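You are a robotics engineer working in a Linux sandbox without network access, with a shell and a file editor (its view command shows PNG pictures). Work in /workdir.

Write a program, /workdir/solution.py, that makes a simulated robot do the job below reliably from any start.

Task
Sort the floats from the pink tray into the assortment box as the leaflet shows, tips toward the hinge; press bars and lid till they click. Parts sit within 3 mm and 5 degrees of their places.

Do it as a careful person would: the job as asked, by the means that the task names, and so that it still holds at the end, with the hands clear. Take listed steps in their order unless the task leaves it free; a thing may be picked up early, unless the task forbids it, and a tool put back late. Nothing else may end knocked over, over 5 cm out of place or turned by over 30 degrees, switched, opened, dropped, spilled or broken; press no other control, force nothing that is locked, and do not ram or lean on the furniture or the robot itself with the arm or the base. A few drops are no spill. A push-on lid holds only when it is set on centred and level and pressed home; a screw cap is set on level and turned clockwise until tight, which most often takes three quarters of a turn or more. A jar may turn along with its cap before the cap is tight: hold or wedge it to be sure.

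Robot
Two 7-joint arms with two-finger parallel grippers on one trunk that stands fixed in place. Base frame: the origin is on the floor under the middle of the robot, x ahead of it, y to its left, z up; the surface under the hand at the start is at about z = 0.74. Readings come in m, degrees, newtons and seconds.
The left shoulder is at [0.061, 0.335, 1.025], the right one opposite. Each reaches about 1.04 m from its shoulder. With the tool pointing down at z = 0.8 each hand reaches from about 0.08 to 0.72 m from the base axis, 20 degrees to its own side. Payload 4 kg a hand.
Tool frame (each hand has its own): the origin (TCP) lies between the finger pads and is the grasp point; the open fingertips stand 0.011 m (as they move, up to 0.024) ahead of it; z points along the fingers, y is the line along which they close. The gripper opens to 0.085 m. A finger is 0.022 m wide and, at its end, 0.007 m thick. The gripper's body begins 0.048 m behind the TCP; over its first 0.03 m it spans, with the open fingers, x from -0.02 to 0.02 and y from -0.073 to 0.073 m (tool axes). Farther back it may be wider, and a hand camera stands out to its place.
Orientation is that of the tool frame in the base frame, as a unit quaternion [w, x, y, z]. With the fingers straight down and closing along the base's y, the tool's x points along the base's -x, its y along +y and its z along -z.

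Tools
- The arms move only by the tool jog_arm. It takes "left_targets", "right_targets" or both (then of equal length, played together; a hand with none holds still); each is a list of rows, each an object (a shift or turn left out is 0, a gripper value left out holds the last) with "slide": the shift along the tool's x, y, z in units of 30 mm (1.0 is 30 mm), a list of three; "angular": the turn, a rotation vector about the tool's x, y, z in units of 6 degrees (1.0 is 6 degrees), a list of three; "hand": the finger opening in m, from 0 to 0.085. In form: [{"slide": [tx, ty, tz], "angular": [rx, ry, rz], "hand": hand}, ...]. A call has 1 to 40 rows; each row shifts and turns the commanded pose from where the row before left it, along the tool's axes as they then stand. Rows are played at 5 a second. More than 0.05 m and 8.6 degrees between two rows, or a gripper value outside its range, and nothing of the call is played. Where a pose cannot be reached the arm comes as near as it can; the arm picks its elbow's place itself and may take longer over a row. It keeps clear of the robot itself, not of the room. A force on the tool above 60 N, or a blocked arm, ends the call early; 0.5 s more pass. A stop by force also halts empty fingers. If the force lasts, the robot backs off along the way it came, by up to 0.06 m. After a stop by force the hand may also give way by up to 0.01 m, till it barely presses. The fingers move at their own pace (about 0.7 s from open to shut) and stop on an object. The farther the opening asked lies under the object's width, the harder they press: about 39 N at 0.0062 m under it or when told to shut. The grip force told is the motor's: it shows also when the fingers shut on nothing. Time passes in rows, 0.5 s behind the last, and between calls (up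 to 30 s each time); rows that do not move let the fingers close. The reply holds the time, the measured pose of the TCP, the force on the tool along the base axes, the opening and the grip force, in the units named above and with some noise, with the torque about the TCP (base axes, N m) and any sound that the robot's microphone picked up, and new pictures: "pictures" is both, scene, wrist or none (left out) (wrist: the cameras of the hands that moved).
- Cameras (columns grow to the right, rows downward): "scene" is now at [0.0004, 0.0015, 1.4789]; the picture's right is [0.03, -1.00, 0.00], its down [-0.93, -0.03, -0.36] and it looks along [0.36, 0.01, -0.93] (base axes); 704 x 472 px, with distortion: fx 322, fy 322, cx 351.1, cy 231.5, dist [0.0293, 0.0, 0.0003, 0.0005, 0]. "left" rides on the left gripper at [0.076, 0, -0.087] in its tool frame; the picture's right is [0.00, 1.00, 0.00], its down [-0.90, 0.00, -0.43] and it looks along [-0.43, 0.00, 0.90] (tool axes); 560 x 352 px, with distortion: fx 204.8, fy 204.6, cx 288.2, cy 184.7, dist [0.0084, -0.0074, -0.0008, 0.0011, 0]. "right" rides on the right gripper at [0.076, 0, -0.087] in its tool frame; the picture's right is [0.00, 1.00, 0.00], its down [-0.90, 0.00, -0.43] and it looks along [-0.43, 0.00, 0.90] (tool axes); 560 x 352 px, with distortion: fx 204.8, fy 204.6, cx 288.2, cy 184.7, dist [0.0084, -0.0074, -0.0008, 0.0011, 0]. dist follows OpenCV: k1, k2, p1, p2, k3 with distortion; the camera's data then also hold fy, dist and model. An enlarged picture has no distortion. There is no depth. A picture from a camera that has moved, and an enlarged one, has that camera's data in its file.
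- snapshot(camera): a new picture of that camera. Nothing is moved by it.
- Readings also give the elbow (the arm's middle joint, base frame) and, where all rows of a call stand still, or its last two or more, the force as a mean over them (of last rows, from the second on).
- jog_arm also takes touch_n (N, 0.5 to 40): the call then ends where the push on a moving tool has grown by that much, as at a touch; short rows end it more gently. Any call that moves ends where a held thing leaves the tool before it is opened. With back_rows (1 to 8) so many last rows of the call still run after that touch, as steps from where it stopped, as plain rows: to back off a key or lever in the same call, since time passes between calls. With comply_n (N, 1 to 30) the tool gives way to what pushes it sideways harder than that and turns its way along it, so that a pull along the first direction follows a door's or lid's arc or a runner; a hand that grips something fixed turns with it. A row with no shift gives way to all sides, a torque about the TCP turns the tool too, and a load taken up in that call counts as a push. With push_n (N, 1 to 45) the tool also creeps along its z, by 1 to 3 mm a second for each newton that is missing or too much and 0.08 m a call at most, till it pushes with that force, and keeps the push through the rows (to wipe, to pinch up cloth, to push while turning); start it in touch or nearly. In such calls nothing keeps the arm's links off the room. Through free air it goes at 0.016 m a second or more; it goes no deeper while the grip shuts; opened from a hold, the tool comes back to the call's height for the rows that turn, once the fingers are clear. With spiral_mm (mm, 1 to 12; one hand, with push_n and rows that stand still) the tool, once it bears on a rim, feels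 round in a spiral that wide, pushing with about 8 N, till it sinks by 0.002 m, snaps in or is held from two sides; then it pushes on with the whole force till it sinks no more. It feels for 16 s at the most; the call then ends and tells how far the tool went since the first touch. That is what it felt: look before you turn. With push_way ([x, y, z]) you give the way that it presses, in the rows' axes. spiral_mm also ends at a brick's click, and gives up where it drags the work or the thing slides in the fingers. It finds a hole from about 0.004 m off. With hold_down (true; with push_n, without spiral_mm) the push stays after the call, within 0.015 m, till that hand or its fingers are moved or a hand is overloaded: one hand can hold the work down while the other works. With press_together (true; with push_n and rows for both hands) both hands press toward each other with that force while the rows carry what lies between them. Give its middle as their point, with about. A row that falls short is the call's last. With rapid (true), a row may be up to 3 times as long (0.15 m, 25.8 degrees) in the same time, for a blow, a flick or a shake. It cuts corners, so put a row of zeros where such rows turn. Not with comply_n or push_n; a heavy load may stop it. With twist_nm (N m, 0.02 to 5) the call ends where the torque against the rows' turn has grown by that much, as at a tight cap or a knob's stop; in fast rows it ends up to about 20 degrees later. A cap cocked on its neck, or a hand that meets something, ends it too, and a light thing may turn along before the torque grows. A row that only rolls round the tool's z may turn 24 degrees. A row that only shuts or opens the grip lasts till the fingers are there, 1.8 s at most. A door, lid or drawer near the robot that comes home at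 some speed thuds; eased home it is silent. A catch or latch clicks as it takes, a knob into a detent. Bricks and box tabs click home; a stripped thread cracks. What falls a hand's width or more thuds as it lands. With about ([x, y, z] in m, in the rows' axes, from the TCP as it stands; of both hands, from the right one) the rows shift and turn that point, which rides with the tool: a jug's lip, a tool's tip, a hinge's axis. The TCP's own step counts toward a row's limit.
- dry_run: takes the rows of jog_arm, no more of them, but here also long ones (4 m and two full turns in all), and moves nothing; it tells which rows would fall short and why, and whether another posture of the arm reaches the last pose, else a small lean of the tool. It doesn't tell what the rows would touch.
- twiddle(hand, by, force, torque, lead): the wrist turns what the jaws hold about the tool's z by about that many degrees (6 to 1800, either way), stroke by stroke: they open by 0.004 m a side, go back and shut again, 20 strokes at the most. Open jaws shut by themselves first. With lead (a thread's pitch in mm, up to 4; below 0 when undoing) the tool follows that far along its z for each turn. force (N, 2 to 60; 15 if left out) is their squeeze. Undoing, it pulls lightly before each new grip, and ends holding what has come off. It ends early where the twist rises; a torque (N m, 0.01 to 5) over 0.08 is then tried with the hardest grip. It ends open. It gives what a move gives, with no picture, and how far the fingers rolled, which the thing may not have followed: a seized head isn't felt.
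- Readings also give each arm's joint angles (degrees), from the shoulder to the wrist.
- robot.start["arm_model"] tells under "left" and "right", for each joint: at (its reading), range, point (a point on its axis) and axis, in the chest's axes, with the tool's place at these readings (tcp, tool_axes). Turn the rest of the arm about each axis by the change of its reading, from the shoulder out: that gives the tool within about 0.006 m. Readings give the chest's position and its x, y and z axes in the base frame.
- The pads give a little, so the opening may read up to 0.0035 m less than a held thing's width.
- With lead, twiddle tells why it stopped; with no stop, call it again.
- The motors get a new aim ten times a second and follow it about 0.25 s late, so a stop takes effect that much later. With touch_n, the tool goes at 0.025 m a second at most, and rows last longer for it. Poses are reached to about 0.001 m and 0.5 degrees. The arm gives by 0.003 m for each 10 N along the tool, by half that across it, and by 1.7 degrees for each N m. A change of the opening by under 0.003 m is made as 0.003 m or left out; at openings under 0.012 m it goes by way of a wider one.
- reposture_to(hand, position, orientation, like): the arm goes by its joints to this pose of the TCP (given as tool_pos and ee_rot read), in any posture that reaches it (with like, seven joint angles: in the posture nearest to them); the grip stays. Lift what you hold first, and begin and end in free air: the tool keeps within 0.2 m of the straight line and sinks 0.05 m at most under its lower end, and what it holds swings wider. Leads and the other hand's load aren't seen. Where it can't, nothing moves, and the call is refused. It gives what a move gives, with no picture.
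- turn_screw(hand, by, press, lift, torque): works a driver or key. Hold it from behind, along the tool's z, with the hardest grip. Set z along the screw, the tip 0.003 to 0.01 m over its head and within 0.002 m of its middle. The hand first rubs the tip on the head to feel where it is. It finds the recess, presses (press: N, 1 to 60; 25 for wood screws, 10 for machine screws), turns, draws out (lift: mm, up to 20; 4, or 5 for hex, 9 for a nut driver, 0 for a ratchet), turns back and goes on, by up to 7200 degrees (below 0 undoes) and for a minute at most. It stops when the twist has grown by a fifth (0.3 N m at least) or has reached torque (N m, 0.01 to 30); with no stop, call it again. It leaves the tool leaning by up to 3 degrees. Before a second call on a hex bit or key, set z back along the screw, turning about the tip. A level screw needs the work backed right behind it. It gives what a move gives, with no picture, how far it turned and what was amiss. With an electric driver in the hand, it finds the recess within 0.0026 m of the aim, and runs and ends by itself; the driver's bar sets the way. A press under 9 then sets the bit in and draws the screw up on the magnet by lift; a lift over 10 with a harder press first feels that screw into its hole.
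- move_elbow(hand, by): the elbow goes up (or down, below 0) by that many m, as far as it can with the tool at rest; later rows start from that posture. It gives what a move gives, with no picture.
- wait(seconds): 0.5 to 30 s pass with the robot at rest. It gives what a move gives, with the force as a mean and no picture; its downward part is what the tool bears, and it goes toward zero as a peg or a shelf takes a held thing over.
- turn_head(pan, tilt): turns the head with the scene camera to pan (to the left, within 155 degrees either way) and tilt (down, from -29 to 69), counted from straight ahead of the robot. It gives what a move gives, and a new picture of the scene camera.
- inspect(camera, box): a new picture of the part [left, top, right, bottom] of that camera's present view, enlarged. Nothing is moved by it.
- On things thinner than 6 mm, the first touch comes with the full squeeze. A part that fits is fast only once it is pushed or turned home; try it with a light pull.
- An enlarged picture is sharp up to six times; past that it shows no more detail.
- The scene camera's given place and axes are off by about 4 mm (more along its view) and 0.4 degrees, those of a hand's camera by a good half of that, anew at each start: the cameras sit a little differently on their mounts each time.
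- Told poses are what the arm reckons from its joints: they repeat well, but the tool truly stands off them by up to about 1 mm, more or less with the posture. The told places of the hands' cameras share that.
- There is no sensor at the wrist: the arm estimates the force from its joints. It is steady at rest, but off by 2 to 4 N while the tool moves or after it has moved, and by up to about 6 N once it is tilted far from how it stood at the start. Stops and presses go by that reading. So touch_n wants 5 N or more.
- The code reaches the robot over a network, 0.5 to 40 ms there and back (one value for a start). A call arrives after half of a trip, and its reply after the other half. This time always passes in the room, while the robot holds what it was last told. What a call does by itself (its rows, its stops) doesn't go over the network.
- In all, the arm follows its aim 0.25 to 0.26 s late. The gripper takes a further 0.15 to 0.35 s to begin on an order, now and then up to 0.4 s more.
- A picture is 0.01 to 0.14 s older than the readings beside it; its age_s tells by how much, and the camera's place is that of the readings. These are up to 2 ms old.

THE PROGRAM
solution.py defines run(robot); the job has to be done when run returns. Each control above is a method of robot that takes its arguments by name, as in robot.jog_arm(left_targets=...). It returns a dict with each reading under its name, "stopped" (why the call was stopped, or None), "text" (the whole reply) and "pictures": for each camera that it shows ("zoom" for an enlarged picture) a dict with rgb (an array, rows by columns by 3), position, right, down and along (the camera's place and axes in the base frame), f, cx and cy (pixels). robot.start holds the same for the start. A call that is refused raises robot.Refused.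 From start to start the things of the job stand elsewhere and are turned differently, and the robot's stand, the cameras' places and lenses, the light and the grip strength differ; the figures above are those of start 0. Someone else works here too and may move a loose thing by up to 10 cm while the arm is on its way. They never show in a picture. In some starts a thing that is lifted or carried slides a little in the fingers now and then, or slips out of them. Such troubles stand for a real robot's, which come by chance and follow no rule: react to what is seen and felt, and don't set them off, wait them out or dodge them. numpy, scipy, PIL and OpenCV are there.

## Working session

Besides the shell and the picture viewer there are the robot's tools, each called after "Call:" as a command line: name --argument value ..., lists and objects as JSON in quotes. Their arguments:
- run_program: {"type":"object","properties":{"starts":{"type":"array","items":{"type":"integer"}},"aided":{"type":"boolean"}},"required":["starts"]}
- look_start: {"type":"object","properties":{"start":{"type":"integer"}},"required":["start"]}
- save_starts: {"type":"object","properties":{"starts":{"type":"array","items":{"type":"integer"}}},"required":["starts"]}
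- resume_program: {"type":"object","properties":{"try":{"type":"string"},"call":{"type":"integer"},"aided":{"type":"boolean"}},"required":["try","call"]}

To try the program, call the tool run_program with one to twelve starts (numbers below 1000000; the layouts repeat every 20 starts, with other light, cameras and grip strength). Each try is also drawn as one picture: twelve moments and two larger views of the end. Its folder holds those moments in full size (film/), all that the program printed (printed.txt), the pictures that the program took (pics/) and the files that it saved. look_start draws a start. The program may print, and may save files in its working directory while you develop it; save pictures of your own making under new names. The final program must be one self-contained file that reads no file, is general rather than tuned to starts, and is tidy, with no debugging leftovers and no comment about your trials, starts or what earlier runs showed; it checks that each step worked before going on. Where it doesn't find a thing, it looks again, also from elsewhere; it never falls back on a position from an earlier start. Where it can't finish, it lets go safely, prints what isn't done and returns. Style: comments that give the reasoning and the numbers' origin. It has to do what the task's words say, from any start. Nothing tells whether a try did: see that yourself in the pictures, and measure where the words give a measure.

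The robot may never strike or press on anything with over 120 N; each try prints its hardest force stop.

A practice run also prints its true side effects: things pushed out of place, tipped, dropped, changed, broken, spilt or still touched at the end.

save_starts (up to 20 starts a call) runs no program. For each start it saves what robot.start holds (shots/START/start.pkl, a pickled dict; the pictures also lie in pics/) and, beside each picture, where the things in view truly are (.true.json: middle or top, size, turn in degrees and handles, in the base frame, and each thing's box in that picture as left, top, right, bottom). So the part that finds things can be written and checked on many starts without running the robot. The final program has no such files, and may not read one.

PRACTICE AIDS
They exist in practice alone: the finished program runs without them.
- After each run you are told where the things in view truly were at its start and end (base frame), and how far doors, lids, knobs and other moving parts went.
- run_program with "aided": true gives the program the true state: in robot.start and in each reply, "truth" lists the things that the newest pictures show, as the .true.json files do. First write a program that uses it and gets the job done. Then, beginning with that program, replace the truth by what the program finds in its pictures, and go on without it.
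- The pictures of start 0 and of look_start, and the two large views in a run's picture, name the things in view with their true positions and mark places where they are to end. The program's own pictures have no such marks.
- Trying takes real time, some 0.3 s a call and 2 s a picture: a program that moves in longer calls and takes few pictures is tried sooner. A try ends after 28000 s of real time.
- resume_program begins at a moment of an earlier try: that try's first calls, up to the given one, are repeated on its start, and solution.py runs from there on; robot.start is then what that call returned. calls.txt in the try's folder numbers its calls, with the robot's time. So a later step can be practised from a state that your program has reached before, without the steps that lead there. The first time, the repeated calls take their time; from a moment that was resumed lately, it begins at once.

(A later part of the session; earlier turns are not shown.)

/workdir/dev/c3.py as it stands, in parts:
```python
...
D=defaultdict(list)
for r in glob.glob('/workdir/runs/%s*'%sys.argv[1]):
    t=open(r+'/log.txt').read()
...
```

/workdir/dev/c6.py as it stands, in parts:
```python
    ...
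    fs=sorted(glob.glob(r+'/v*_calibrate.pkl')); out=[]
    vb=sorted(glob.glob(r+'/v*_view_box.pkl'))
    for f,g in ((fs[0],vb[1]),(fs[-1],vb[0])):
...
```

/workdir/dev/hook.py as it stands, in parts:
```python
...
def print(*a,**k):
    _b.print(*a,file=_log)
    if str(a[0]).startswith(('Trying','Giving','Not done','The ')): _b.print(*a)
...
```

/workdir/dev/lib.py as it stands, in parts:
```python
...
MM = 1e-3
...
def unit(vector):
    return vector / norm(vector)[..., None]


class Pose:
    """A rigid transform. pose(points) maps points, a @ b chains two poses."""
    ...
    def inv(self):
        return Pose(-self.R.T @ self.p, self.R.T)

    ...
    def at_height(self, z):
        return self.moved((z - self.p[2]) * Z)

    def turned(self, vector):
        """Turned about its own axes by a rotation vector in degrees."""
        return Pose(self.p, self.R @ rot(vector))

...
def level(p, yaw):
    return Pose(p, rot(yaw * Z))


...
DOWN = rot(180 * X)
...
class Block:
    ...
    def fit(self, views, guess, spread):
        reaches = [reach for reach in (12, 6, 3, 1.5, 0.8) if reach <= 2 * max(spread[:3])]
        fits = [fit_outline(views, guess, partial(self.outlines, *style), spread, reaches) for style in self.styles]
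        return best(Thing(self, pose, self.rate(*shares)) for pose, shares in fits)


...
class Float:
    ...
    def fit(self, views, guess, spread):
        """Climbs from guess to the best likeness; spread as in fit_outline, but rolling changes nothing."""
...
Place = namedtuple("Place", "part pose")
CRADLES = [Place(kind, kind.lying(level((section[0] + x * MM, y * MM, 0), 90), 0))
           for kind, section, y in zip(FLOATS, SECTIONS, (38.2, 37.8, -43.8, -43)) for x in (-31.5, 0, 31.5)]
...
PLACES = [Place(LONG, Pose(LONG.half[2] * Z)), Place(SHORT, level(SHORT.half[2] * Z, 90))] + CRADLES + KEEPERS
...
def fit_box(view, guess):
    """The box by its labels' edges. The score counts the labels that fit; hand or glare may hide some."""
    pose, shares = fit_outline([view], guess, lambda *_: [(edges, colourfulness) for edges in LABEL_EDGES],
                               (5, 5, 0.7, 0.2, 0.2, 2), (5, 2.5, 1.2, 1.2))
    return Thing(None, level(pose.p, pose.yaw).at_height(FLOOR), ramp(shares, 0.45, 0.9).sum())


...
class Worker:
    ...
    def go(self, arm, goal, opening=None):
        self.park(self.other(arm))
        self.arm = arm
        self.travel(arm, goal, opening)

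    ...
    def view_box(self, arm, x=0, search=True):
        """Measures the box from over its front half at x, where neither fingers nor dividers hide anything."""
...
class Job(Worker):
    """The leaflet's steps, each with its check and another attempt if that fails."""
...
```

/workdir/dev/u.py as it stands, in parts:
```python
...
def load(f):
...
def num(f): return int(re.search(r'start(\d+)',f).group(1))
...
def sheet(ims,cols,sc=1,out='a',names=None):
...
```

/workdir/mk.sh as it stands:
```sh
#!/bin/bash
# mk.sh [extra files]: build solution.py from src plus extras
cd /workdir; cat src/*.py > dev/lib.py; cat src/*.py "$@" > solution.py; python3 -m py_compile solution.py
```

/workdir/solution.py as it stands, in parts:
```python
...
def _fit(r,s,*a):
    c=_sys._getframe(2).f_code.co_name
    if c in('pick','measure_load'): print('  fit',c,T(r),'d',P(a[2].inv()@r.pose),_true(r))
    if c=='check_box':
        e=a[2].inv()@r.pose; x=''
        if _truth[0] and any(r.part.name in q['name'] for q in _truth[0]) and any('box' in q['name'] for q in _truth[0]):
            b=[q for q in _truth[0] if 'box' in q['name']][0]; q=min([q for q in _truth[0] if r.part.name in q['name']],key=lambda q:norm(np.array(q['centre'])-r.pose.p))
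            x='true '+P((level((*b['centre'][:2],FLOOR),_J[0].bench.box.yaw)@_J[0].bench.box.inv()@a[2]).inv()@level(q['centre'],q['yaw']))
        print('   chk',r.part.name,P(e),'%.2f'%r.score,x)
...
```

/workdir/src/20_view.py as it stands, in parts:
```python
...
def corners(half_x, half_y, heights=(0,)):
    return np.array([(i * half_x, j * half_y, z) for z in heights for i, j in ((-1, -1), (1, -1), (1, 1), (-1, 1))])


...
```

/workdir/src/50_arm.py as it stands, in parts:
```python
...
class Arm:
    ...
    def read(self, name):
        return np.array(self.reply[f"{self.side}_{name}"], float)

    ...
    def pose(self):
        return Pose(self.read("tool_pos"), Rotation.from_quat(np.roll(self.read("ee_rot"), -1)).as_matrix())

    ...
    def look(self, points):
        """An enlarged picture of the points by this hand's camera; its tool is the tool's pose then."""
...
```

```bash
cd /workdir && sed -i "s/if c=='check_box'/if c=='check_side'/" dev/hook.py; for r in 17 16; do echo "#### $r"; sed -n '/== install 3/,/== install 4/p' runs/024_start$r/log.txt | grep "==\|grasp\|load\b\|fit pick\|seen . orange\|g[1-9][0-9] \|touch" | grep -v "view\| l 2 " | sed "s/{'touch_n': \([0-9]*\)}/T\1/; s/stopped in row \([0-9]*\) ([a-z]* hand):/row\1/; s/  */ /g; s/j \[.*\]//" | cut -c1-110 | head -48; done; grep -h "grasp" runs/024*/log.txt | sort | uniq -c
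```

```text
#### 17
== install 3 orange float #111 real 238
 seen + orange float (483.7 358.7 751.7|0.4 -7.0 -5.8) 0.75 err [-0.3 0.7 -1.3] 0
 seen + orange float (471.8 342.1 751.9|2.2 -6.7 24.1) 0.69 err [-0.2 0.1 -1.1] -2
 grasp ('(-8.0 -0.0 20.3|-0.0 -173.0 -0.0)', 20, True, np.float64(13.1))
 fit pick orange float (471.8 341.5 753.4|2.2 -7.3 25.0) 0.69 d (-0.1 -0.6 1.6|-0.0 -0.6 0.8) err [-0.2 -0.5 0
 fit pick orange float (472.0 341.7 752.8|1.5 -6.9 25.3) 0.67 d (0.3 0.1 -0.0|-0.0 -0.0 0.4) err [-0. -0.3 -0.
 jog#117 l 12 T6 t215 [461.6 337.3 773.3] y-154 w18.3 g0 F [-0.1 1.6 1.1]  
 jog#118 l 1 t216 [461.6 337.3 773.4] y-154 w18.0 g18 F [-0.2 1.6 1.1]  
 jog#119 l 1 t217 [461.6 337.3 773.4] y-154 w18.0 g18 F [-0.2 1.5 1.2]  
 jog#120 l 5 t218 [461.6 337.5 808.7] y-154 w18.0 g18 F [0.3 1.7 1.9]  
 jog#121 l 1 t219 [462.4 337.4 821.7] y-154 w18.0 g19 F [ 0.1 1.7 -0.3]  
 jog#122 l 11 t222 [398.3 -16.5 817.6] y-177 w18.0 g18 F [-0.6 2.4 1.3]  
 load (-11.9 0.0 20.4|-0.9 173.0 0.3) change (0.7 0.0 0.1|0.0 -0.2 -0.4)
 jog#125 l 1 t223 [397.4 -16.6 817.8] y-177 w18.0 g18 F [-1.3 1.6 1.1]  
 jog#126 l 9 T6 t225 [397.9 -17.1 783.2] y-177 w18.0 g18 F [-0.3 0.4 2.7]  
 jog#127 l 8 T6 t227 [397.7 -16.7 773.1] y-177 w18.0 g18 F [-0.6 1.5 7. ]  
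 seen + orange float (409.8 -17.8 751.9|0.1 -7.0 -1.7) 0.89 err [-0.2 0.2 -0.1] -1
 seen - orange float (409.1 15.1 751.9|0.6 -7.0 2.4) 0.89 err [ 0.1 0.1 -0.1] 0
 seen - orange float (442.9 -13.6 751.6|-5.9 -5.3 -96.1) 0.52 err [32.9 4.4 -0.4] 85
== install 3 orange float #134 real 277
 seen + orange float (409.8 -17.8 751.9|0.1 -7.0 -1.6) 0.89 err [-0.2 0.2 -0.1] -1
 seen - orange float (409.3 15.0 751.8|-0.2 -7.0 2.6) 0.89 err [ 0.3 -0. -0.2] 1
 seen - orange float (442.9 -14.0 751.3|6.2 -5.0 101.3) 0.51 err [32.9 4. -0.7] -78
 seen + orange float (409.5 -18.0 751.8|-0.6 -7.0 -1.7) 0.91 err [-0.5 0. -0.2] -1
 seen - orange float (408.9 15.0 751.8|-0.1 -7.0 1.0) 0.90 err [-0.1 0. -0.2] -1
 seen - orange float (442.7 -10.4 751.4|-5.8 -5.3 -96.7) 0.52 err [32.7 7.6 -0.6] 84
 seen - orange float (528.1 -6.3 751.0|-5.7 -5.1 -83.2) 0.49 err [118.1 11.7 -1. ] -82
 seen + orange float (409.5 -17.5 751.8|0.0 -7.0 -0.6) 0.96 err [-0.5 0.5 -0.2] 0
 seen - orange float (408.8 15.4 751.9|0.6 -7.0 2.2) 0.95 err [-0.2 0.4 -0.1] 0
 seen - orange float (442.5 -19.6 751.6|6.2 -5.1 103.3) 0.52 err [32.5 -1.6 -0.4] -76
 grasp ('(-1.5 -0.0 20.3|-0.0 -173.0 -0.0)', 29, True, 0.0)
 fit pick orange float (409.5 -17.5 751.8|0.1 -7.1 -0.9) 0.95 d (0.0 -0.0 0.0|0.0 -0.1 -0.3) err [-0.5 0.5 -0.
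 fit pick orange float (409.6 -17.5 751.6|-0.1 -7.0 -0.9) 0.94 d (0.1 0.0 0.0|-0.0 0.0 -0.0) err [-0.4 0.5 -0.
 jog#143 l 12 T6 t257 [406.2 -18.3 772.7] y179 w28.5 g0 F [-0.6 -0.5 2.4]  
 jog#144 l 1 t258 [406.2 -18.6 773. ] y179 w16.7 g18 F [-0.2 0.2 4.5]  
 jog#145 l 1 t259 [406.2 -18.6 773. ] y179 w16.7 g18 F [-0.2 0.2 4.5]  
 load (-4.3 0.2 21.3|0.6 173.4 0.2) change (0.9 0.2 -0.0|0.0 0.4 0.4)
 jog#147 l 1 T10 t260 [406. -17.5 773.1] y-177 w16.7 g18 F [-1. 1.3 1.2]  
 seen - orange float (409.4 13.8 751.9|0.5 -7.0 3.9) 0.91 err [-0.6 -0.2 -0.1] -0
 seen + orange float (409.4 -17.0 751.9|0.5 -7.0 3.6) 0.90 err [-0.6 -0. -0.1] -0
 seen - orange float (445.6 -16.8 751.7|-4.7 -6.0 -79.3) 0.51 err [35.6 0.2 -0.3] -83
== install 3 orange float #154 real 323
 seen - orange float (409.2 14.0 751.9|0.5 -7.0 4.0) 0.90 err [-0.8 -0. -0.1] -0
 seen + orange float (409.3 -16.9 751.9|0.5 -7.0 3.4) 0.89 err [-0.7 0.1 -0.1] -1
 seen - orange float (443.2 -17.8 751.9|5.7 -5.6 101.5) 0.51 err [33.2 -0.8 -0.1] -82
 seen - orange float (409.5 14.1 751.8|-0.2 -7.0 3.2) 0.91 err [-0.5 0.1 -0.2] -1
 seen + orange float (409.4 -16.8 751.8|-0.2 -7.0 3.3) 0.90 err [-0.6 0.2 -0.2] -1
 seen - orange float (443.5 -10.4 751.8|-5.8 -5.4 -97.9) 0.52 err [33.5 6.6 -0.2] 78
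#### 16
== install 3 orange float #115 real 257
 seen + orange float (485.1 257.5 751.9|-1.4 -6.9 -12.7) 0.94 err [ 0.1 0.5 -1.1] 0
 seen + orange float (488.0 281.8 751.8|-0.1 -7.0 1.3) 0.94 err [-0. -0.2 -1.2] 0
 grasp ('(-1.4 -9.3 20.8|-2.2 -169.4 -36.0)', 29, False, 27.0)
 fit pick orange float (485.3 258.0 753.2|-1.4 -6.2 -12.6) 0.95 d (0.2 0.5 1.3|-0.0 0.6 0.1) err [0.3 1. 0.2] 
 fit pick orange float (485.4 258.1 752.8|-0.7 -7.0 -12.9) 0.94 d (0.1 0.2 0.0|-0.0 0.0 -0.4) err [ 0.4 1.1 -0
 jog#122 l 12 T6 t250 [480.1 249.9 773.2] y167 w29.6 g0 F [-1.3 1.4 0.1]  
 jog#123 l 1 t251 [480. 249.9 773.2] y167 w17.3 g18 F [-1.3 1.3 0. ]  
 jog#124 l 1 t252 [480. 249.9 773.2] y167 w17.3 g18 F [-1.3 1.4 0. ]  
 jog#125 l 5 t254 [477.3 235.8 805.3] y167 w17.3 g18 F [ 0. 2.1 -1.4]  
 jog#127 l 1 t256 [474.3 227.3 826.4] y167 w17.3 g17 F [-1.3 1.5 -1.1]  
 jog#128 l 14 t259 [508.9 356.8 808.7] y-106 w17.3 g18 F [-1.2 -0.4 -0.7]  
 jog#129 l 24 T6 t264 [508.7 357. 773. ] y-106 w17.3 g17 F [-1.3 -0.5 4.5]  
== install 3 orange float #131 real 297
 seen - orange float (391.7 -2.2 751.9|0.3 -7.0 6.9) 0.92 err [ 0.7 0.8 -0.1] -0
 seen - orange float (430.4 -28.9 751.6|5.5 -5.5 89.1) 0.50 err [ 39.4 -25.9 -0.4] 82
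 seen - orange float (392.2 -1.6 751.9|0.3 -7.0 6.6) 0.92 err [ 1.2 1.4 -0.1] -0
 seen - orange float (430.4 -24.3 751.4|-4.9 -5.8 -75.7) 0.53 err [ 39.4 -21.3 -0.6] -83
 seen - orange float (512.7 -15.0 751.1|-4.8 -5.9 -78.1) 0.48 err [121.7 -12. -0.9] -85
 seen + orange float (499.9 363.0 751.9|4.9 -5.8 75.6) 0.94 err [-1.1 1. -1.1] 1
 grasp ('(-1.5 -0.0 20.3|-0.0 -173.0 -0.0)', 29, True, 0.0)
 fit pick orange float (500.6 362.6 753.6|5.3 -6.4 75.6) 0.91 d (-0.0 -0.8 1.8|0.0 -0.7 0.1) err [-0.4 0.6 0.6
 fit pick orange float (500.8 362.6 752.8|4.6 -5.9 75.4) 0.95 d (0.0 -0.3 0.0|-0.0 0.0 -0.2) err [-0.2 0.6 -0.
 jog#141 l 12 T6 t291 [500.7 359.9 772.2] y-104 w29.1 g0 F [-0.6 -0.1 -0.6]  
 jog#142 l 1 t292 [500.4 360. 772.3] y-104 w16.8 g17 F [-0.9 0.1 -0.3]  
 jog#143 l 1 t293 [500.4 360. 772.2] y-104 w16.8 g17 F [-1. 0.1 -0.1]  
 jog#144 l 5 t294 [500.2 359.1 807.8] y-104 w16.8 g18 F [-0.2 0.8 -1. ]  
 jog#145 l 1 t295 [500.1 358.9 821.9] y-104 w16.8 g16 F [-1.7 0.2 -0.9]  
 jog#146 l 13 t298 [393.7 -32.7 819.1] y-173 w16.8 g17 F [-0.9 1.1 0.3]  
 load (-2.8 -0.0 19.3|-1.3 172.7 -0.2) change (0.2 -0.0 0.2|0.0 -0.2 -0.7)
 jog#151 l 1 t301 [392. -35.2 817. ] y-172 w16.8 g17 F [-1. 0.8 0.6]  
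 jog#152 l 9 T6 t303 [391.9 -34.9 782.7] y-172 w16.8 g16 F [0. 0.8 1.3]  
 jog#155 l 9 T6 t308 [392.4 -34.9 773.2] y-172 w16.8 g17 F [-1.3 0.7 1.1]  row9 touch 
== install 4 orange float #160 real 348
      1   grasp ('(-1.4 -9.3 20.8|-2.2 -169.4 -36.0)', 29, False, 27.0)
      1   grasp ('(-1.5 -0.0 20.3|-0.0 -173.0 -0.0)', 20, True, 2.7)
      2   grasp ('(-1.5 -0.0 20.3|-0.0 -173.0 -0.0)', 23, True, 1.8)
     16   grasp ('(-1.5 -0.0 20.3|-0.0 -173.0 -0.0)', 29, True, 0.0)
      5   grasp ('(-16.0 0.0 25.5|180.0 0.0 0.0)', 15, True, 0.0)
      1   grasp ('(-8.0 -0.0 20.3|-0.0 -173.0 -0.0)', 20, True, np.float64(13.1))
      1   grasp ('(16.0 -0.0 25.5|0.0 180.0 0.0)', 15, True, 1.0)
      6   grasp ('(30.0 0.0 25.5|180.0 0.0 0.0)', 15, True, 0.0)
```

```bash
cd /workdir/dev && cat > c8.py <<'E'
from u import *
for r in sorted(glob.glob('/workdir/runs/%s*'%sys.argv[1]),key=num):
    print(num(r))
    t=open(r+'/log.txt').read()
    for f in sorted(glob.glob(r+'/v*_view_box.pkl'))[2:]:
        v=load(f); box=fit_box(v,v.box).pose; o=''
        for pl in CRADLES[9:]:
            seat=box@pl.pose; th=pl.part.fit([v],seat,(2,1.5,0,0,0,4)); e=seat.inv()@th.pose
            if th.score>.5: o+='[%4.1f %4.1f %4.1f] '%(e.p[0]/MM,e.p[1]/MM,e.yaw)
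        ls=[l for l in t[:t.index(f.split('/')[-1][:-4])].split('\n') if 'jog#' in l][-14:]
        k=[i for i,l in enumerate(ls) if ' g0 ' not in l]
        if o and k:
            z=[]
            for l in ls[k[-1]:k[-1]+3]:
                p=box.inv()(np.array(re.search(r't\d+ \[(.*?)\]',l).group(1).split(),float)*MM)/MM; z.append('%.1f,%.1f %s'%(p[0],p[2]-24,re.search(r'w\d\S+',l).group(0)))
            print('  ',o.ljust(52),' > '.join(z))
E
python3 c8.py 024
```

```text
5
   [-0.6 -0.0 -0.1]                                     25.8,6.0 w16.8 > 26.2,6.0 w18.4 > 25.2,39.9 w18.4
   [-0.3 -0.6 -1.0] [ 0.5  0.4 -1.9]                    58.5,6.7 w16.8 > 58.4,6.7 w18.4 > 59.4,40.2 w18.4
   [-0.4 -0.6 -0.9] [ 0.5  0.4 -1.9] [ 0.1  0.4 -1.0]   89.8,6.8 w16.8 > 89.8,6.8 w18.4 > 89.7,41.6 w18.4
9
   [-0.8 -0.8 -0.6]                                     28.7,6.5 w18.7 > 28.2,40.3 w18.5 > 27.9,45.3 w18.5
   [-0.8 -1.2  1.1] [-0.5  0.0 -1.3]                    59.0,6.6 w16.9 > 59.4,6.6 w18.5 > 58.6,40.6 w18.5
   [-0.6 -1.0  1.1] [-0.3  0.2 -1.6] [-0.8 -0.3 -2.2]   90.6,6.7 w16.9 > 91.3,6.5 w18.7 > 90.4,40.0 w18.7
12
   [-0.6 -0.1  0.5]                                     26.4,5.8 w16.7 > 26.6,5.6 w18.2 > 26.3,40.1 w18.2
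   [-0.6 -0.2  0.9] [-0.4 -0.5 -1.6]                    57.7,5.8 w16.7 > 57.7,5.8 w18.2 > 57.4,40.9 w18.2
   [-0.6 -0.1  0.5] [ 0.4  0.5 -3.7] [ 1.2  0.1 -1.7]   89.4,5.9 w16.7 > 89.2,5.8 w18.2 > 88.9,39.9 w18.2
13
   [ 0.3 -0.1  0.6]                                     27.1,5.8 w16.8 > 26.7,5.7 w18.7 > 26.4,39.0 w18.3
   [ 0.4 -0.0  0.8] [-0.7 -0.4 -0.3]                    58.5,6.1 w16.8 > 58.5,6.0 w18.3 > 57.8,41.0 w18.3
   [ 1.2  0.2  1.2] [-0.6  0.9 -0.6] [ 0.0  0.1 -0.3]   89.4,5.8 w16.8 > 89.2,5.8 w18.7 > 89.1,38.1 w18.7
16
   [-0.7  0.5  0.1]                                     26.1,6.0 w16.8 > 26.1,6.0 w18.4 > 26.0,41.1 w18.4
   [-0.5  0.5  0.2]                                     -316.5,6.2 w17.3 > -316.5,6.2 w19.2 > -311.2,37.0 w19.2
   [-0.4  0.4 -0.5]                                     -315.8,6.2 w17.3 > -315.8,6.2 w19.2 > -310.5,37.0 w19.2
   [-0.4  0.4  0.2] [ 0.6 -0.8 -1.0]                    59.1,6.4 w16.8 > 59.1,6.3 w18.4 > 58.4,40.6 w18.4
   [-0.5  0.6  3.8] [-0.1  0.7 -0.8] [ 0.3  1.3 -0.5]   88.9,6.1 w16.8 > 88.9,6.0 w18.4 > 88.2,39.9 w18.4
17
   [-0.1  0.4 -0.8]                                     27.2,6.4 w16.7 > 27.3,6.3 w18.3 > 27.1,41.7 w18.3
   [ 0.0  0.6 -0.3] [-0.9 -0.8 -4.8]                    57.3,6.3 w18.0 > 57.2,6.4 w19.5 > 57.1,39.8 w19.5
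   [ 0.1  0.4 -0.1] [-0.9 -0.9 -4.6]                    57.4,6.3 w18.0 > 57.3,6.4 w19.5 > 57.2,39.8 w19.5
   [-0.1  0.1 -1.8] [-1.2 -1.5 -4.4]                    57.7,6.3 w18.0 > 57.6,6.4 w19.5 > 57.5,39.8 w19.5
   [ 0.1  0.0  1.4] [-1.6  0.7  0.0]                    57.6,6.2 w16.7 > 57.6,6.2 w18.9 > 57.6,40.9 w18.9
   [-0.0  0.1  1.1] [-1.5  0.7  0.0]                    57.7,6.2 w16.7 > 57.7,6.2 w18.9 > 57.7,40.9 w18.9
   [ 0.1 -0.3  0.0] [-1.6  0.2  0.1]                    58.1,6.2 w16.7 > 58.1,6.2 w18.9 > 58.1,40.9 w18.9
   [ 0.6  0.5  1.9] [-0.9 -0.4 -1.5]                    59.9,6.3 w16.7 > 59.8,6.1 w18.3 > 59.2,40.1 w18.3
   [ 0.7  0.3  2.5] [ 0.2  0.9 -2.6] [ 0.3  0.6 -0.6]   89.2,6.2 w16.7 > 88.5,39.7 w20.1 > 88.6,39.7 w20.1
```

```bash
cd /workdir/dev && cat > c9.py <<'E'
import cv2,numpy as np
im=cv2.imread('/workdir/pics/leaflet.png')
a=im[895:965,1145:1425]; b=im[770:870,1145:1425]
o=np.vstack([b,a]); o=cv2.resize(o,None,fx=4.5,fy=4.5,interpolation=cv2.INTER_CUBIC)
cv2.imwrite('/workdir/pics/a.png',np.clip(o*1.7,0,255))
E
python3 c9.py
```

```text
[ WARN:0@0.077] global loadsave.cpp:1063 imwrite_ Unsupported depth image for selected encoder is fallbacked to CV_8U.
```

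View /workdir/pics/a.png

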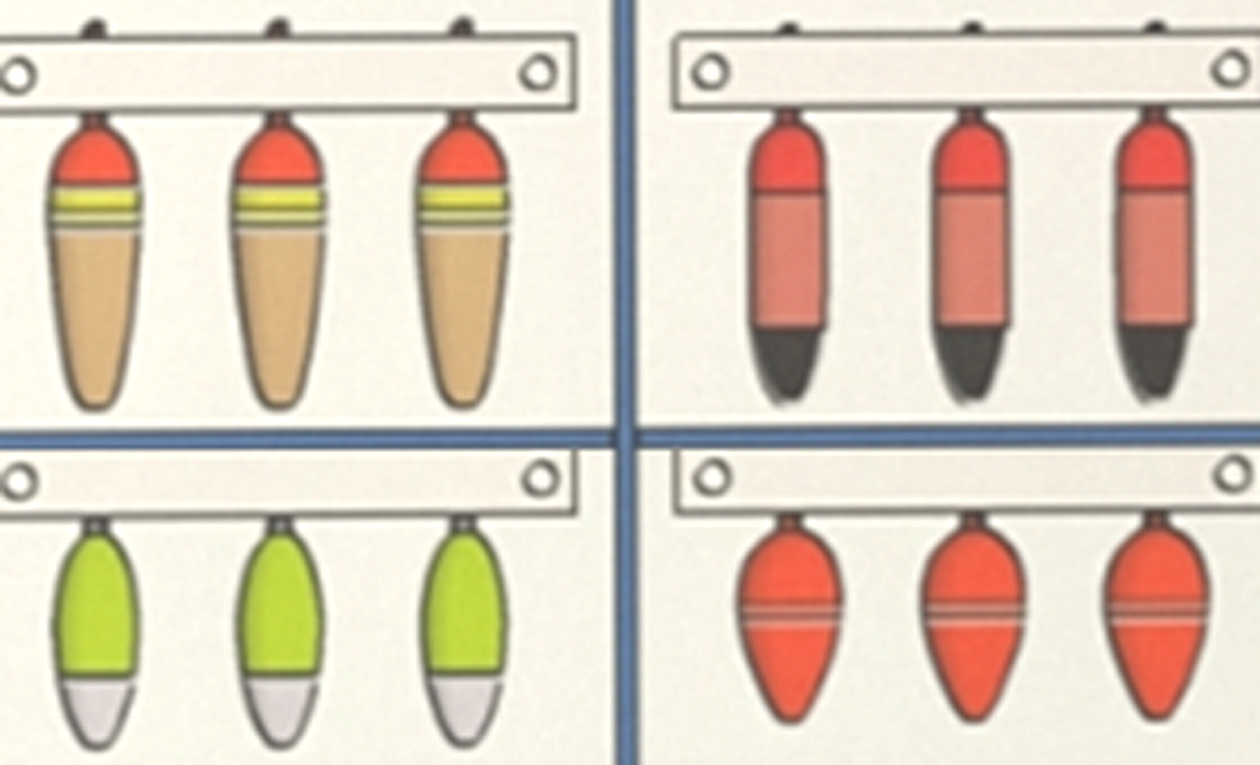

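```bash
cd /workdir && cat > dev/tilt.py <<'E'

def _lv(pl,t): return Place(pl.part, level(pl.pose.p,90).at_height(pl.part.radius).turned(-t*Y))
CRADLES[:]=[_lv(CRADLES[1],0),_lv(CRADLES[7],0),_lv(CRADLES[9],7),_lv(CRADLES[10],-3),_lv(CRADLES[11],0)]
PLACES[:]=CRADLES
def _chk(s,newest,strays=False):
    if not s.arm.part and newest not in s.bench.done: s.bench.done.append(newest)
Job.check_box=_chk
def _side(s):
    b=s.bench
    for x in (58,-58): s.view_box(s.left,x*MM)
    for arm,tx,ty,yaw in ((s.right,58,-43,0),(s.right,-58,0,0)):
        t=b.box@level(np.array([tx,ty,8])*MM,yaw)
        s.go(arm,t.turned(25*Y)@Pose((0.02,0,0.1),DOWN),0.085)
        arm.look(t(corners(0.05,0.035 if tx>0 else 0.08,(-.01,.01))))
    b.lid_open=False
Job.close_lid=_side
Job.return_tray=lambda s:None
E
./mk.sh dev/hook.py dev/tilt.py
```

```text
(no output)
```

Call:
run_program --starts '[5,8]' --aided true

```text
start 5: the program ran to its end; ended at 274 s after 157 calls; force stops 0; side effects: none; picture: runs/025_start5/film.png
truly, at the start (base frame, m): assortment box middle [0.433, 0.043, 0.757], turned -91.0 degrees; big wooden float middle [0.572, 0.233, 0.751], turned -5.0 degrees; big wooden float middle [0.569, 0.343, 0.751], turned 14.0 degrees; big wooden float middle [0.399, 0.228, 0.751], turned -168.0 degrees; big pink float middle [0.57, 0.288, 0.75], turned 172.0 degrees; big pink float middle [0.568, 0.398, 0.75], turned -5.0 degrees; big pink float middle [0.399, 0.284, 0.75], turned 8.0 degrees; big lime float middle [0.482, 0.396, 0.751], turned 179.0 degrees; big lime float middle [0.398, 0.339, 0.751], turned 179.0 degrees; big lime float middle [0.395, 0.394, 0.751], turned -14.0 degrees; big orange float middle [0.481, 0.341, 0.753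], turned -2.0 degrees; big orange float middle [0.484, 0.231, 0.753], turned -11.0 degrees; big orange float middle [0.483, 0.285, 0.753], turned 16.0 degrees; long divider middle [0.472, -0.145, 0.761], turned 0.0 degrees; short divider middle [0.472, -0.185, 0.761], turned 0.0 degrees; keeper bar middle [0.528, -0.423, 0.746], turned -1.0 degrees
truly, at the end (base frame, m): assortment box middle [0.433, 0.042, 0.757], turned -90.0 degrees; big wooden float middle [0.572, 0.233, 0.751], turned -5.0 degrees; big wooden float middle [0.473, 0.101, 0.75], turned -1.0 degrees; big wooden float middle [0.399, 0.228, 0.751], turned -168.0 degrees; big pink float middle [0.57, 0.288, 0.75], turned 172.0 degrees; big pink float middle [0.568, 0.398, 0.75], turned -5.0 degrees; big pink float middle [0.399, 0.284, 0.75], turned 8.0 degrees; big lime float middle [0.482, 0.396, 0.751], turned 179.0 degrees; big lime float middle [0.398, 0.339, 0.751], turned 179.0 degrees; big lime float middle [0.39, 0.102, 0.75], turned -1.0 degrees; big orange float middle [0.389, -0.015, 0.752], turned 5.0 degrees; big orange float middle [0.39, 0.016, 0.752], turned 1.0 degrees; big orange float middle [0.39, -0.046, 0.752], turned 4.0 degrees; long divider middle [0.472, -0.145, 0.761], turned 0.0 degrees; short divider middle [0.472, -0.185, 0.761], turned 0.0 degrees; keeper bar middle [0.528, -0.423, 0.746], turned -1.0 degrees
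The box is filled and shut.

start 8: the program ran to its end; ended at 270 s after 158 calls; force stops 0; side effects: none; picture: runs/025_start8/film.png
truly, at the start (base frame, m): assortment box middle [0.419, -0.03, 0.757], turned -91.0 degrees; big wooden float middle [0.563, 0.177, 0.751], turned -10.0 degrees; big wooden float middle [0.569, 0.287, 0.751], turned 9.0 degrees; big wooden float middle [0.39, 0.187, 0.751], turned -172.0 degrees; big pink float middle [0.565, 0.232, 0.75], turned 167.0 degrees; big pink float middle [0.572, 0.342, 0.75], turned -10.0 degrees; big pink float middle [0.394, 0.242, 0.75], turned 4.0 degrees; big lime float middle [0.487, 0.347, 0.751], turned 174.0 degrees; big lime float middle [0.398, 0.297, 0.751], turned 174.0 degrees; big lime float middle [0.399, 0.352, 0.751], turned -19.0 degrees; big orange float middle [0.481, 0.292, 0.753], turned -6.0 degrees; big orange float middle [0.475, 0.183, 0.753], turned -16.0 degrees; big orange float middle [0.481, 0.246, 0.753], turned -136.0 degrees; long divider middle [0.472, -0.195, 0.761], turned 0.0 degrees; short divider middle [0.472, -0.235, 0.761], turned 0.0 degrees; keeper bar middle [0.348, -0.262, 0.754], turned -84.0 degrees
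truly, at the end (base frame, m): assortment box middle [0.419, -0.032, 0.757], turned -91.0 degrees; big wooden float middle [0.563, 0.177, 0.751], turned -10.0 degrees; big wooden float middle [0.459, 0.027, 0.75], turned -1.0 degrees; big wooden float middle [0.39, 0.187, 0.751], turned -172.0 degrees; big pink float middle [0.565, 0.232, 0.75], turned 167.0 degrees; big pink float middle [0.572, 0.342, 0.75], turned -10.0 degrees; big pink float middle [0.394, 0.242, 0.75], turned 4.0 degrees; big lime float middle [0.487, 0.347, 0.751], turned 174.0 degrees; big lime float middle [0.398, 0.297, 0.751], turned 174.0 degrees; big lime float middle [0.376, 0.028, 0.75], turned -2.0 degrees; big orange float middle [0.376, -0.058, 0.752], turned -2.0 degrees; big orange float middle [0.375, -0.09, 0.752], turned 4.0 degrees; big orange float middle [0.375, -0.12, 0.752], turned 6.0 degrees; long divider middle [0.472, -0.195, 0.761], turned 0.0 degrees; short divider middle [0.472, -0.235, 0.761], turned 0.0 degrees; keeper bar middle [0.348, -0.262, 0.754], turned -84.0 degrees
The box is filled and shut.
```

```bash
cd /workdir/dev && cat > ca.py <<'E'
from u import *
ims=[]
for r in (5,8):
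    fs=sorted(glob.glob('/workdir/runs/025_start%d/v*.pkl'%r))[-4:]; V=[load(f) for f in fs]
    box=fit_box(V[0],V[0].box).pose
    for i in (1,7,9,10,11):
        pl=CRADLES[i]; k=int(i<9)
        top=pl.part.fit([V[k]],box@pl.pose,(2,1.5,0,0,0,4))
        side=pl.part.fit([V[2+k]],top.pose,(1.5,0,1.5,0,5,0))
        print(r,pl.part.name,i,'yaw %.1f'%(top.pose.yaw-box.yaw-90),'tilt %.1f'%np.degrees(np.arcsin(side.pose.R[2,0])),'%.2f'%side.score,'elev %.0f'%np.degrees(np.arcsin(unit(V[2+k].pose.p-top.pose.p)[2])))
    ims+=[V[2].rgb,V[3].rgb]
print([q for q in V[0].truth if 'orange' in q['name']][0])
sheet(ims,2,1.2)
E
python3 ca.py
```

```text
5 wooden float 1 yaw -0.2 tilt 3.8 0.94 elev 37
5 lime float 7 yaw -0.2 tilt 2.5 0.86 elev 37
5 orange float 9 yaw 2.4 tilt 5.7 0.95 elev 33
5 orange float 10 yaw 5.9 tilt 6.1 0.93 elev 38
5 orange float 11 yaw 3.9 tilt 3.6 0.83 elev 43
8 wooden float 1 yaw -0.3 tilt 4.6 0.89 elev 37
8 lime float 7 yaw -0.7 tilt 1.8 0.83 elev 37
8 orange float 9 yaw 0.0 tilt 3.4 0.76 elev 33
8 orange float 10 yaw 4.6 tilt 4.1 0.74 elev 38
8 orange float 11 yaw 5.7 tilt 3.7 0.58 elev 44
{'name': 'big orange float', 'centre': [0.376, -0.058, 0.752], 'size': [0.046, 0.017, 0.017], 'yaw': -2.0, 'tilt': 7, 'foot_top_z': [0.741, 0.763]}
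```

View /workdir/pics/a.png

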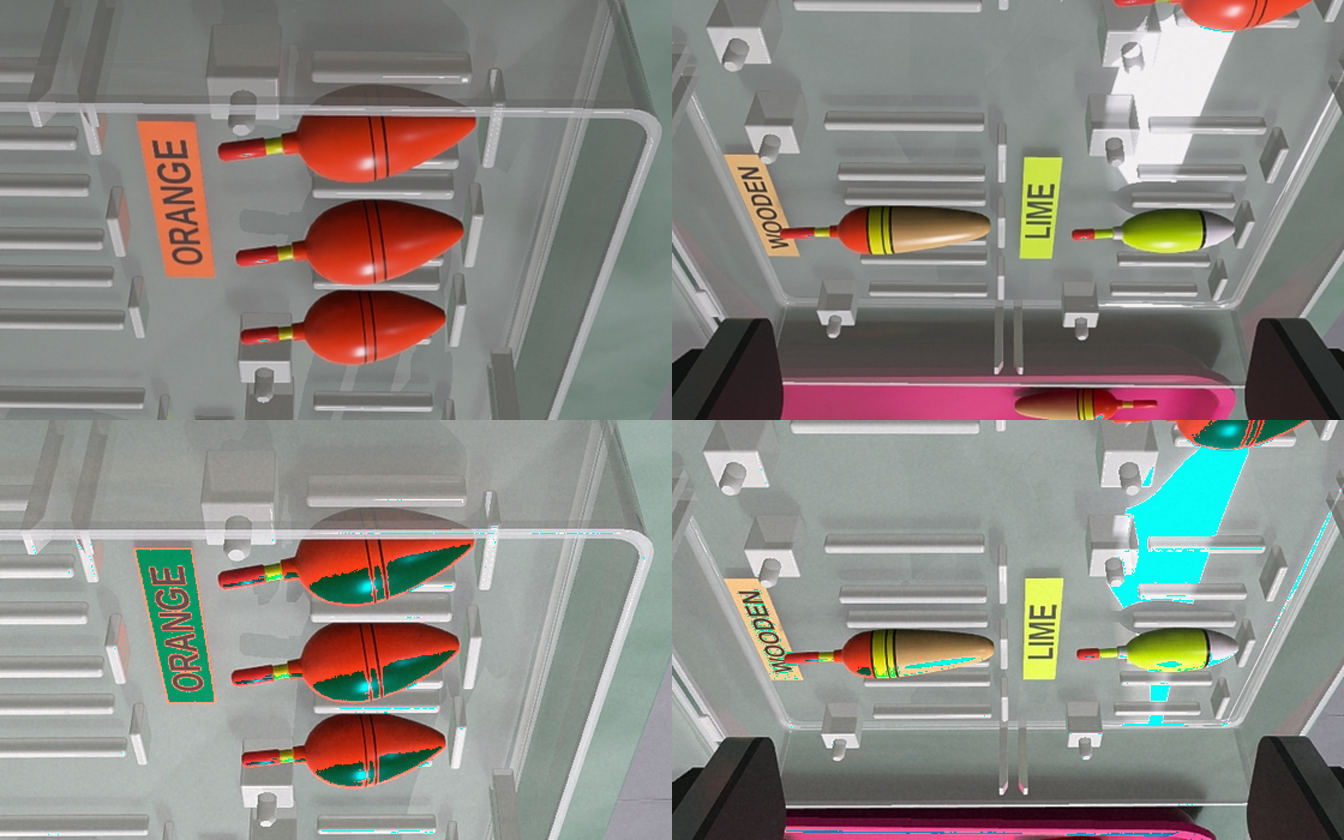

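```bash
cd /workdir && cat mk.sh && wc -l src/*.py && cat dev/hook.py && cat src/10_geometry.py src/20_view.py
```

```text
#!/bin/bash
# mk.sh [extra files]: build solution.py from src plus extras
cd /workdir; cat src/*.py > dev/lib.py; cat src/*.py "$@" > solution.py; python3 -m py_compile solution.py
   87 src/10_geometry.py
   55 src/20_view.py
  129 src/30_fit.py
   59 src/35_colour.py
  232 src/40_parts.py
   85 src/45_box.py
  230 src/50_arm.py
  167 src/55_grasp.py
  574 src/60_job.py
 1618 total


import pickle as _pk, sys as _sys, time as _time, builtins as _b
_n=[0]; _truth=[None]; _J=[None]; _log=open('log.txt','w',buffering=1); _t0=_time.time()
def print(*a,**k):
    _b.print(*a,file=_log)
    if str(a[0]).startswith(('Trying','Giving','Not done','The ')): _b.print(*a)
np.set_printoptions(suppress=True,precision=1,linewidth=170)
def P(p): return '(%s|%s)'%(' '.join('%.1f'%v for v in p.p/MM),' '.join('%.1f'%v for v in rotvec(p.R)))
def T(t): return '%s%s %s %.2f'%(t.part.name if t.part else 'box','' if getattr(t.part,'fallen',1) else '*',P(t.pose),t.score)
def dump(name,view,**kw):
    _n[0]+=1; name='v%03d_%s'%(_n[0],name); view.name=name
    d=dict(png=cv2.imencode('.png',view.rgb.astype(np.uint8))[1],told=(view.pose.p,view.pose.R),pose=(view.pose.p,view.pose.R),focal=view.focal,centre=view.centre,truth=_truth[0])
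    if hasattr(view,'tool'): kw['tool']=view.tool
    if _J[0].bench.box: kw['box']=_J[0].bench.box
    for k,v in kw.items(): d[k]=('P',v.p,v.R) if isinstance(v,Pose) else v
    _pk.dump(d,open(name+'.pkl','wb')); print('  view',name)
_calls=[0]
class _R:
    def __init__(s,r): s.r=r; s.start=r.start; s.Refused=r.Refused
    def __getattr__(s,k):
        def f(**a):
            _calls[0]+=1; r=getattr(s.r,k)(**a)
            if r.get('truth') and r.get('pictures'): _truth[0]=r['truth']
            if k=='inspect' and a['camera']=='scene': dump('scene',View(r['pictures']['zoom']))
            if k=='move_elbow': print('   elbow',r[a['hand']+'_joint angles'],r[a['hand']+'_tool_pos'],r['t'])
            return r
        return f
_jog=Arm.jog
def _j(self,rows,**o):
    try: return _jog(self,rows,**o)
    finally:
        r=self.reply
        print('   jog#%d'%_calls[0],self.side[0],len(rows),o or '','t%.0f'%r['t'],self.pose.p/MM,'y%.0f'%self.pose.yaw,'w%.1f'%(self.width/MM),'g%.0f'%self.read('finger_force'),'F',self.read('contact_force'),'j',self.joints[[0,1,2,6]].astype(int),(r.get('stopped') or '').replace('the force on the tool changed by as much as was asked; the commanded pose now lies on the row\'s line, as far along as the tool got','touch'),r.get('heard') or '')
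Arm.jog=_j
_look=Arm.look
def _l(self,pts):
    v=_look(self,pts); dump(_sys._getframe(1).f_code.co_name,v,held=self.held if self.part else None,part=self.part and self.part.name,width=self.width); return v
Arm.look=_l
def _wrap(owner,name,after,before=None):
    f=owner[name] if isinstance(owner,dict) else getattr(owner,name)
    def g(*a,**k):
        s=before(*a) if before else None
        r=f(*a,**k)
        if after: after(r,s,*a)
        return r
    if isinstance(owner,dict): owner[name]=g
    else: setattr(owner,name,g)
def _true(t):
    c=[q for q in _truth[0] or [] if (t.part.name if t.part else 'box') in q['name']]
    if not c: return ''
    q=min(c,key=lambda q:norm(np.array(q['centre'])-t.pose.p)); return 'err %s %.0f'%((t.pose.p-q['centre'])/MM,wrap(t.pose.yaw-q['yaw'],180))
def _fit(r,s,*a):
    c=_sys._getframe(2).f_code.co_name
    if c in('pick','measure_load'): print('  fit',c,T(r),'d',P(a[2].inv()@r.pose),_true(r))
    if c=='check_side':
        e=a[2].inv()@r.pose; x=''
        if _truth[0] and any(r.part.name in q['name'] for q in _truth[0]) and any('box' in q['name'] for q in _truth[0]):
            b=[q for q in _truth[0] if 'box' in q['name']][0]; q=min([q for q in _truth[0] if r.part.name in q['name']],key=lambda q:norm(np.array(q['centre'])-r.pose.p))
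            x='true '+P((level((*b['centre'][:2],FLOOR),_J[0].bench.box.yaw)@_J[0].bench.box.inv()@a[2]).inv()@level(q['centre'],q['yaw']))
        print('   chk',r.part.name,P(e),'%.2f'%r.score,x)
_wrap(Float,'fit',_fit); _wrap(Block,'fit',_fit)
_wrap(globals(),'fit_box',lambda r,s,*a:print('  fit_box',T(r),_true(r)))
_wrap(globals(),'find_tray',lambda r,s,*a:print('  tray',r and P(r)))
_wrap(Arm,'calibrate',lambda r,s,a:print('  calib',a.side,'%.2f'%r[0],P(MOUNT.inv()@r[1])))
_wrap(Bench,'note',lambda r,s,b,things,*a:[print('   seen','+' if any(t is q for q in r) else '-',T(t),_true(t)) for t in things if t.score>.42])
_wrap(Bench,'plan_grasp',lambda r,s,b,a,t:_sys._getframe(2).f_code.co_name=='pick' and print('  grasp',r and (P(r.tool),round(r.opening/MM),r.firm,round(r.cost,1))))
_wrap(Job,'press',lambda r,s,*a:print('  press',r[0],'%.1f'%(r[1]/MM)))
_wrap(Job,'measure_load',lambda r,s,j,a:print('  load',P(a.held),'change',P(s.inv()@a.held)),lambda j,a:a.held)
for _k in ('install','close_lid','return_tray','draw_tray','clear_tray','hand_over','put_back','find_box','insert','check_box'):
    _wrap(Job,_k,None,lambda j,*a,_k=_k:print('==' if _k in('install','close_lid','return_tray') else ' -',_k,*[('%d %s'%(PLACES.index(x),x.part.name) if isinstance(x,Place) else x/MM if isinstance(x,np.ndarray) else '') for x in a],'#%d real %.0f'%(_calls[0],_time.time()-_t0)))
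_init=Job.__init__
def _i(self,robot): _J[0]=self; _init(self,_R(robot))
Job.__init__=_i
from collections import Counter, namedtuple
from contextlib import suppress
from functools import partial
from itertools import product

import cv2
import numpy as np
from scipy.ndimage import gaussian_filter1d
from scipy.spatial.transform import Rotation

MM = 1e-3
X, Y, Z = np.eye(3)
TABLE = 0.74


# ---------------------------------------------------------------- poses

def rot(vector):
    """Rotation matrix of a rotation vector in degrees."""
    return cv2.Rodrigues(np.radians(np.asarray(vector, float)))[0]


def rotvec(matrix):
    return Rotation.from_matrix(matrix).as_rotvec(degrees=True)


def wrap(angle, period=360):
    return (angle + period / 2) % period - period / 2


def heading(vector):
    return np.degrees(np.arctan2(vector[1], vector[0]))


def norm(vector):
    return np.linalg.norm(vector, axis=-1)


def unit(vector):
    return vector / norm(vector)[..., None]


class Pose:
    """A rigid transform. pose(points) maps points, a @ b chains two poses."""

    def __init__(self, p=(0, 0, 0), R=np.eye(3)):
        self.p, self.R = np.array(p, float), np.array(R, float)

    def __call__(self, points):
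        return np.asarray(points) @ self.R.T + self.p

    def __matmul__(self, other):
        return Pose(self(other.p), self.R @ other.R)

    def inv(self):
        return Pose(-self.R.T @ self.p, self.R.T)

    def moved(self, shift):
        return Pose(self.p + shift, self.R)

    def at_height(self, z):
        return self.moved((z - self.p[2]) * Z)

    def turned(self, vector):
        """Turned about its own axes by a rotation vector in degrees."""
        return Pose(self.p, self.R @ rot(vector))

    def unrolled(self):
        """Turned about its x until its y is level."""
        across = unit(np.cross(Z, self.R[:, 0]))
        return Pose(self.p, np.c_[self.R[:, 0], across, np.cross(self.R[:, 0], across)])

    def backed(self, distance):
        """A tool pose drawn back along the fingers."""
        return self.moved(-distance * self.R[:, 2])

    @property
    def yaw(self):
        return heading(self.R[:, 0])


def level(p, yaw):
    return Pose(p, rot(yaw * Z))


# Fingers down, the tool's x (the camera's side) along the x of the parent frame.
DOWN = rot(180 * X)


# ---------------------------------------------------------------- pictures

class View:
    """A picture with the pose and lens of its camera."""

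    def __init__(self, picture, gains=1.0):
        u, _, v = np.linalg.svd(np.array([picture[k] for k in ("right", "down", "along")], float).T)
        self.pose = Pose(picture["position"], u @ v)
        self.rgb = np.float32(picture["rgb"] * np.asarray(gains))
        self.focal = np.array([picture["f"], picture.get("fy", picture["f"])])
        self.centre = np.array([picture["cx"], picture["cy"]]) - 0.5  # told from a pixel's corner
        self.size = np.array(self.rgb.shape[1::-1])

    def project(self, points, pose=None):
        """Pixels of base-frame points. Only enlarged pictures are measured: they have no distortion."""
        q = (pose or self.pose).inv()(points)
        return q[..., :2] / np.maximum(q[..., 2:], MM) * self.focal + self.centre

    def shows(self, points):
        pixels = self.project(points)
        return ((pixels > 1) & (pixels < self.size - 2)).all(-1)

    def sample(self, points):
        """Colours where a grid of points appears; black outside the picture."""
        return self.at(self.project(points))

    def at(self, pixels):
        return cv2.remap(self.rgb, np.clip(pixels, -9, 9999).astype(np.float32), None, cv2.INTER_LINEAR)

    def balance(self, points, tint):
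        """Takes out the colour cast, given the true tint of most of a grid of points; returns the gains."""
        gains = tint / np.median(unit(self.sample(points) + 1), (0, 1))
        gains = np.clip(gains / gains.mean(), 0.85, 1.15)
        self.rgb *= gains
        return gains

    def window(self, points, pose):
        """The part of the picture that holds these points with the camera at pose."""
        pixels = self.project(points, pose)
        low = np.clip(pixels.min(0) - 3, 0, self.size - 40)
        high = np.clip(pixels.max(0) + 3, low + 40, self.size)
        return [int(v) for v in (*low, *high)]


def corners(half_x, half_y, heights=(0,)):
    return np.array([(i * half_x, j * half_y, z) for z in heights for i, j in ((-1, -1), (1, -1), (1, 1), (-1, 1))])


def wall(outline, heights):
    """Points 4 mm apart round a closed outline, repeated at each of the heights above it."""
    ring = [np.linspace(a, b, int(norm(b - a) / (4 * MM)) + 1, endpoint=False)
            for a, b in zip(outline, np.roll(outline, -1, 0))]
    return np.concatenate([np.concatenate(ring) + z * Z for z in heights])
```

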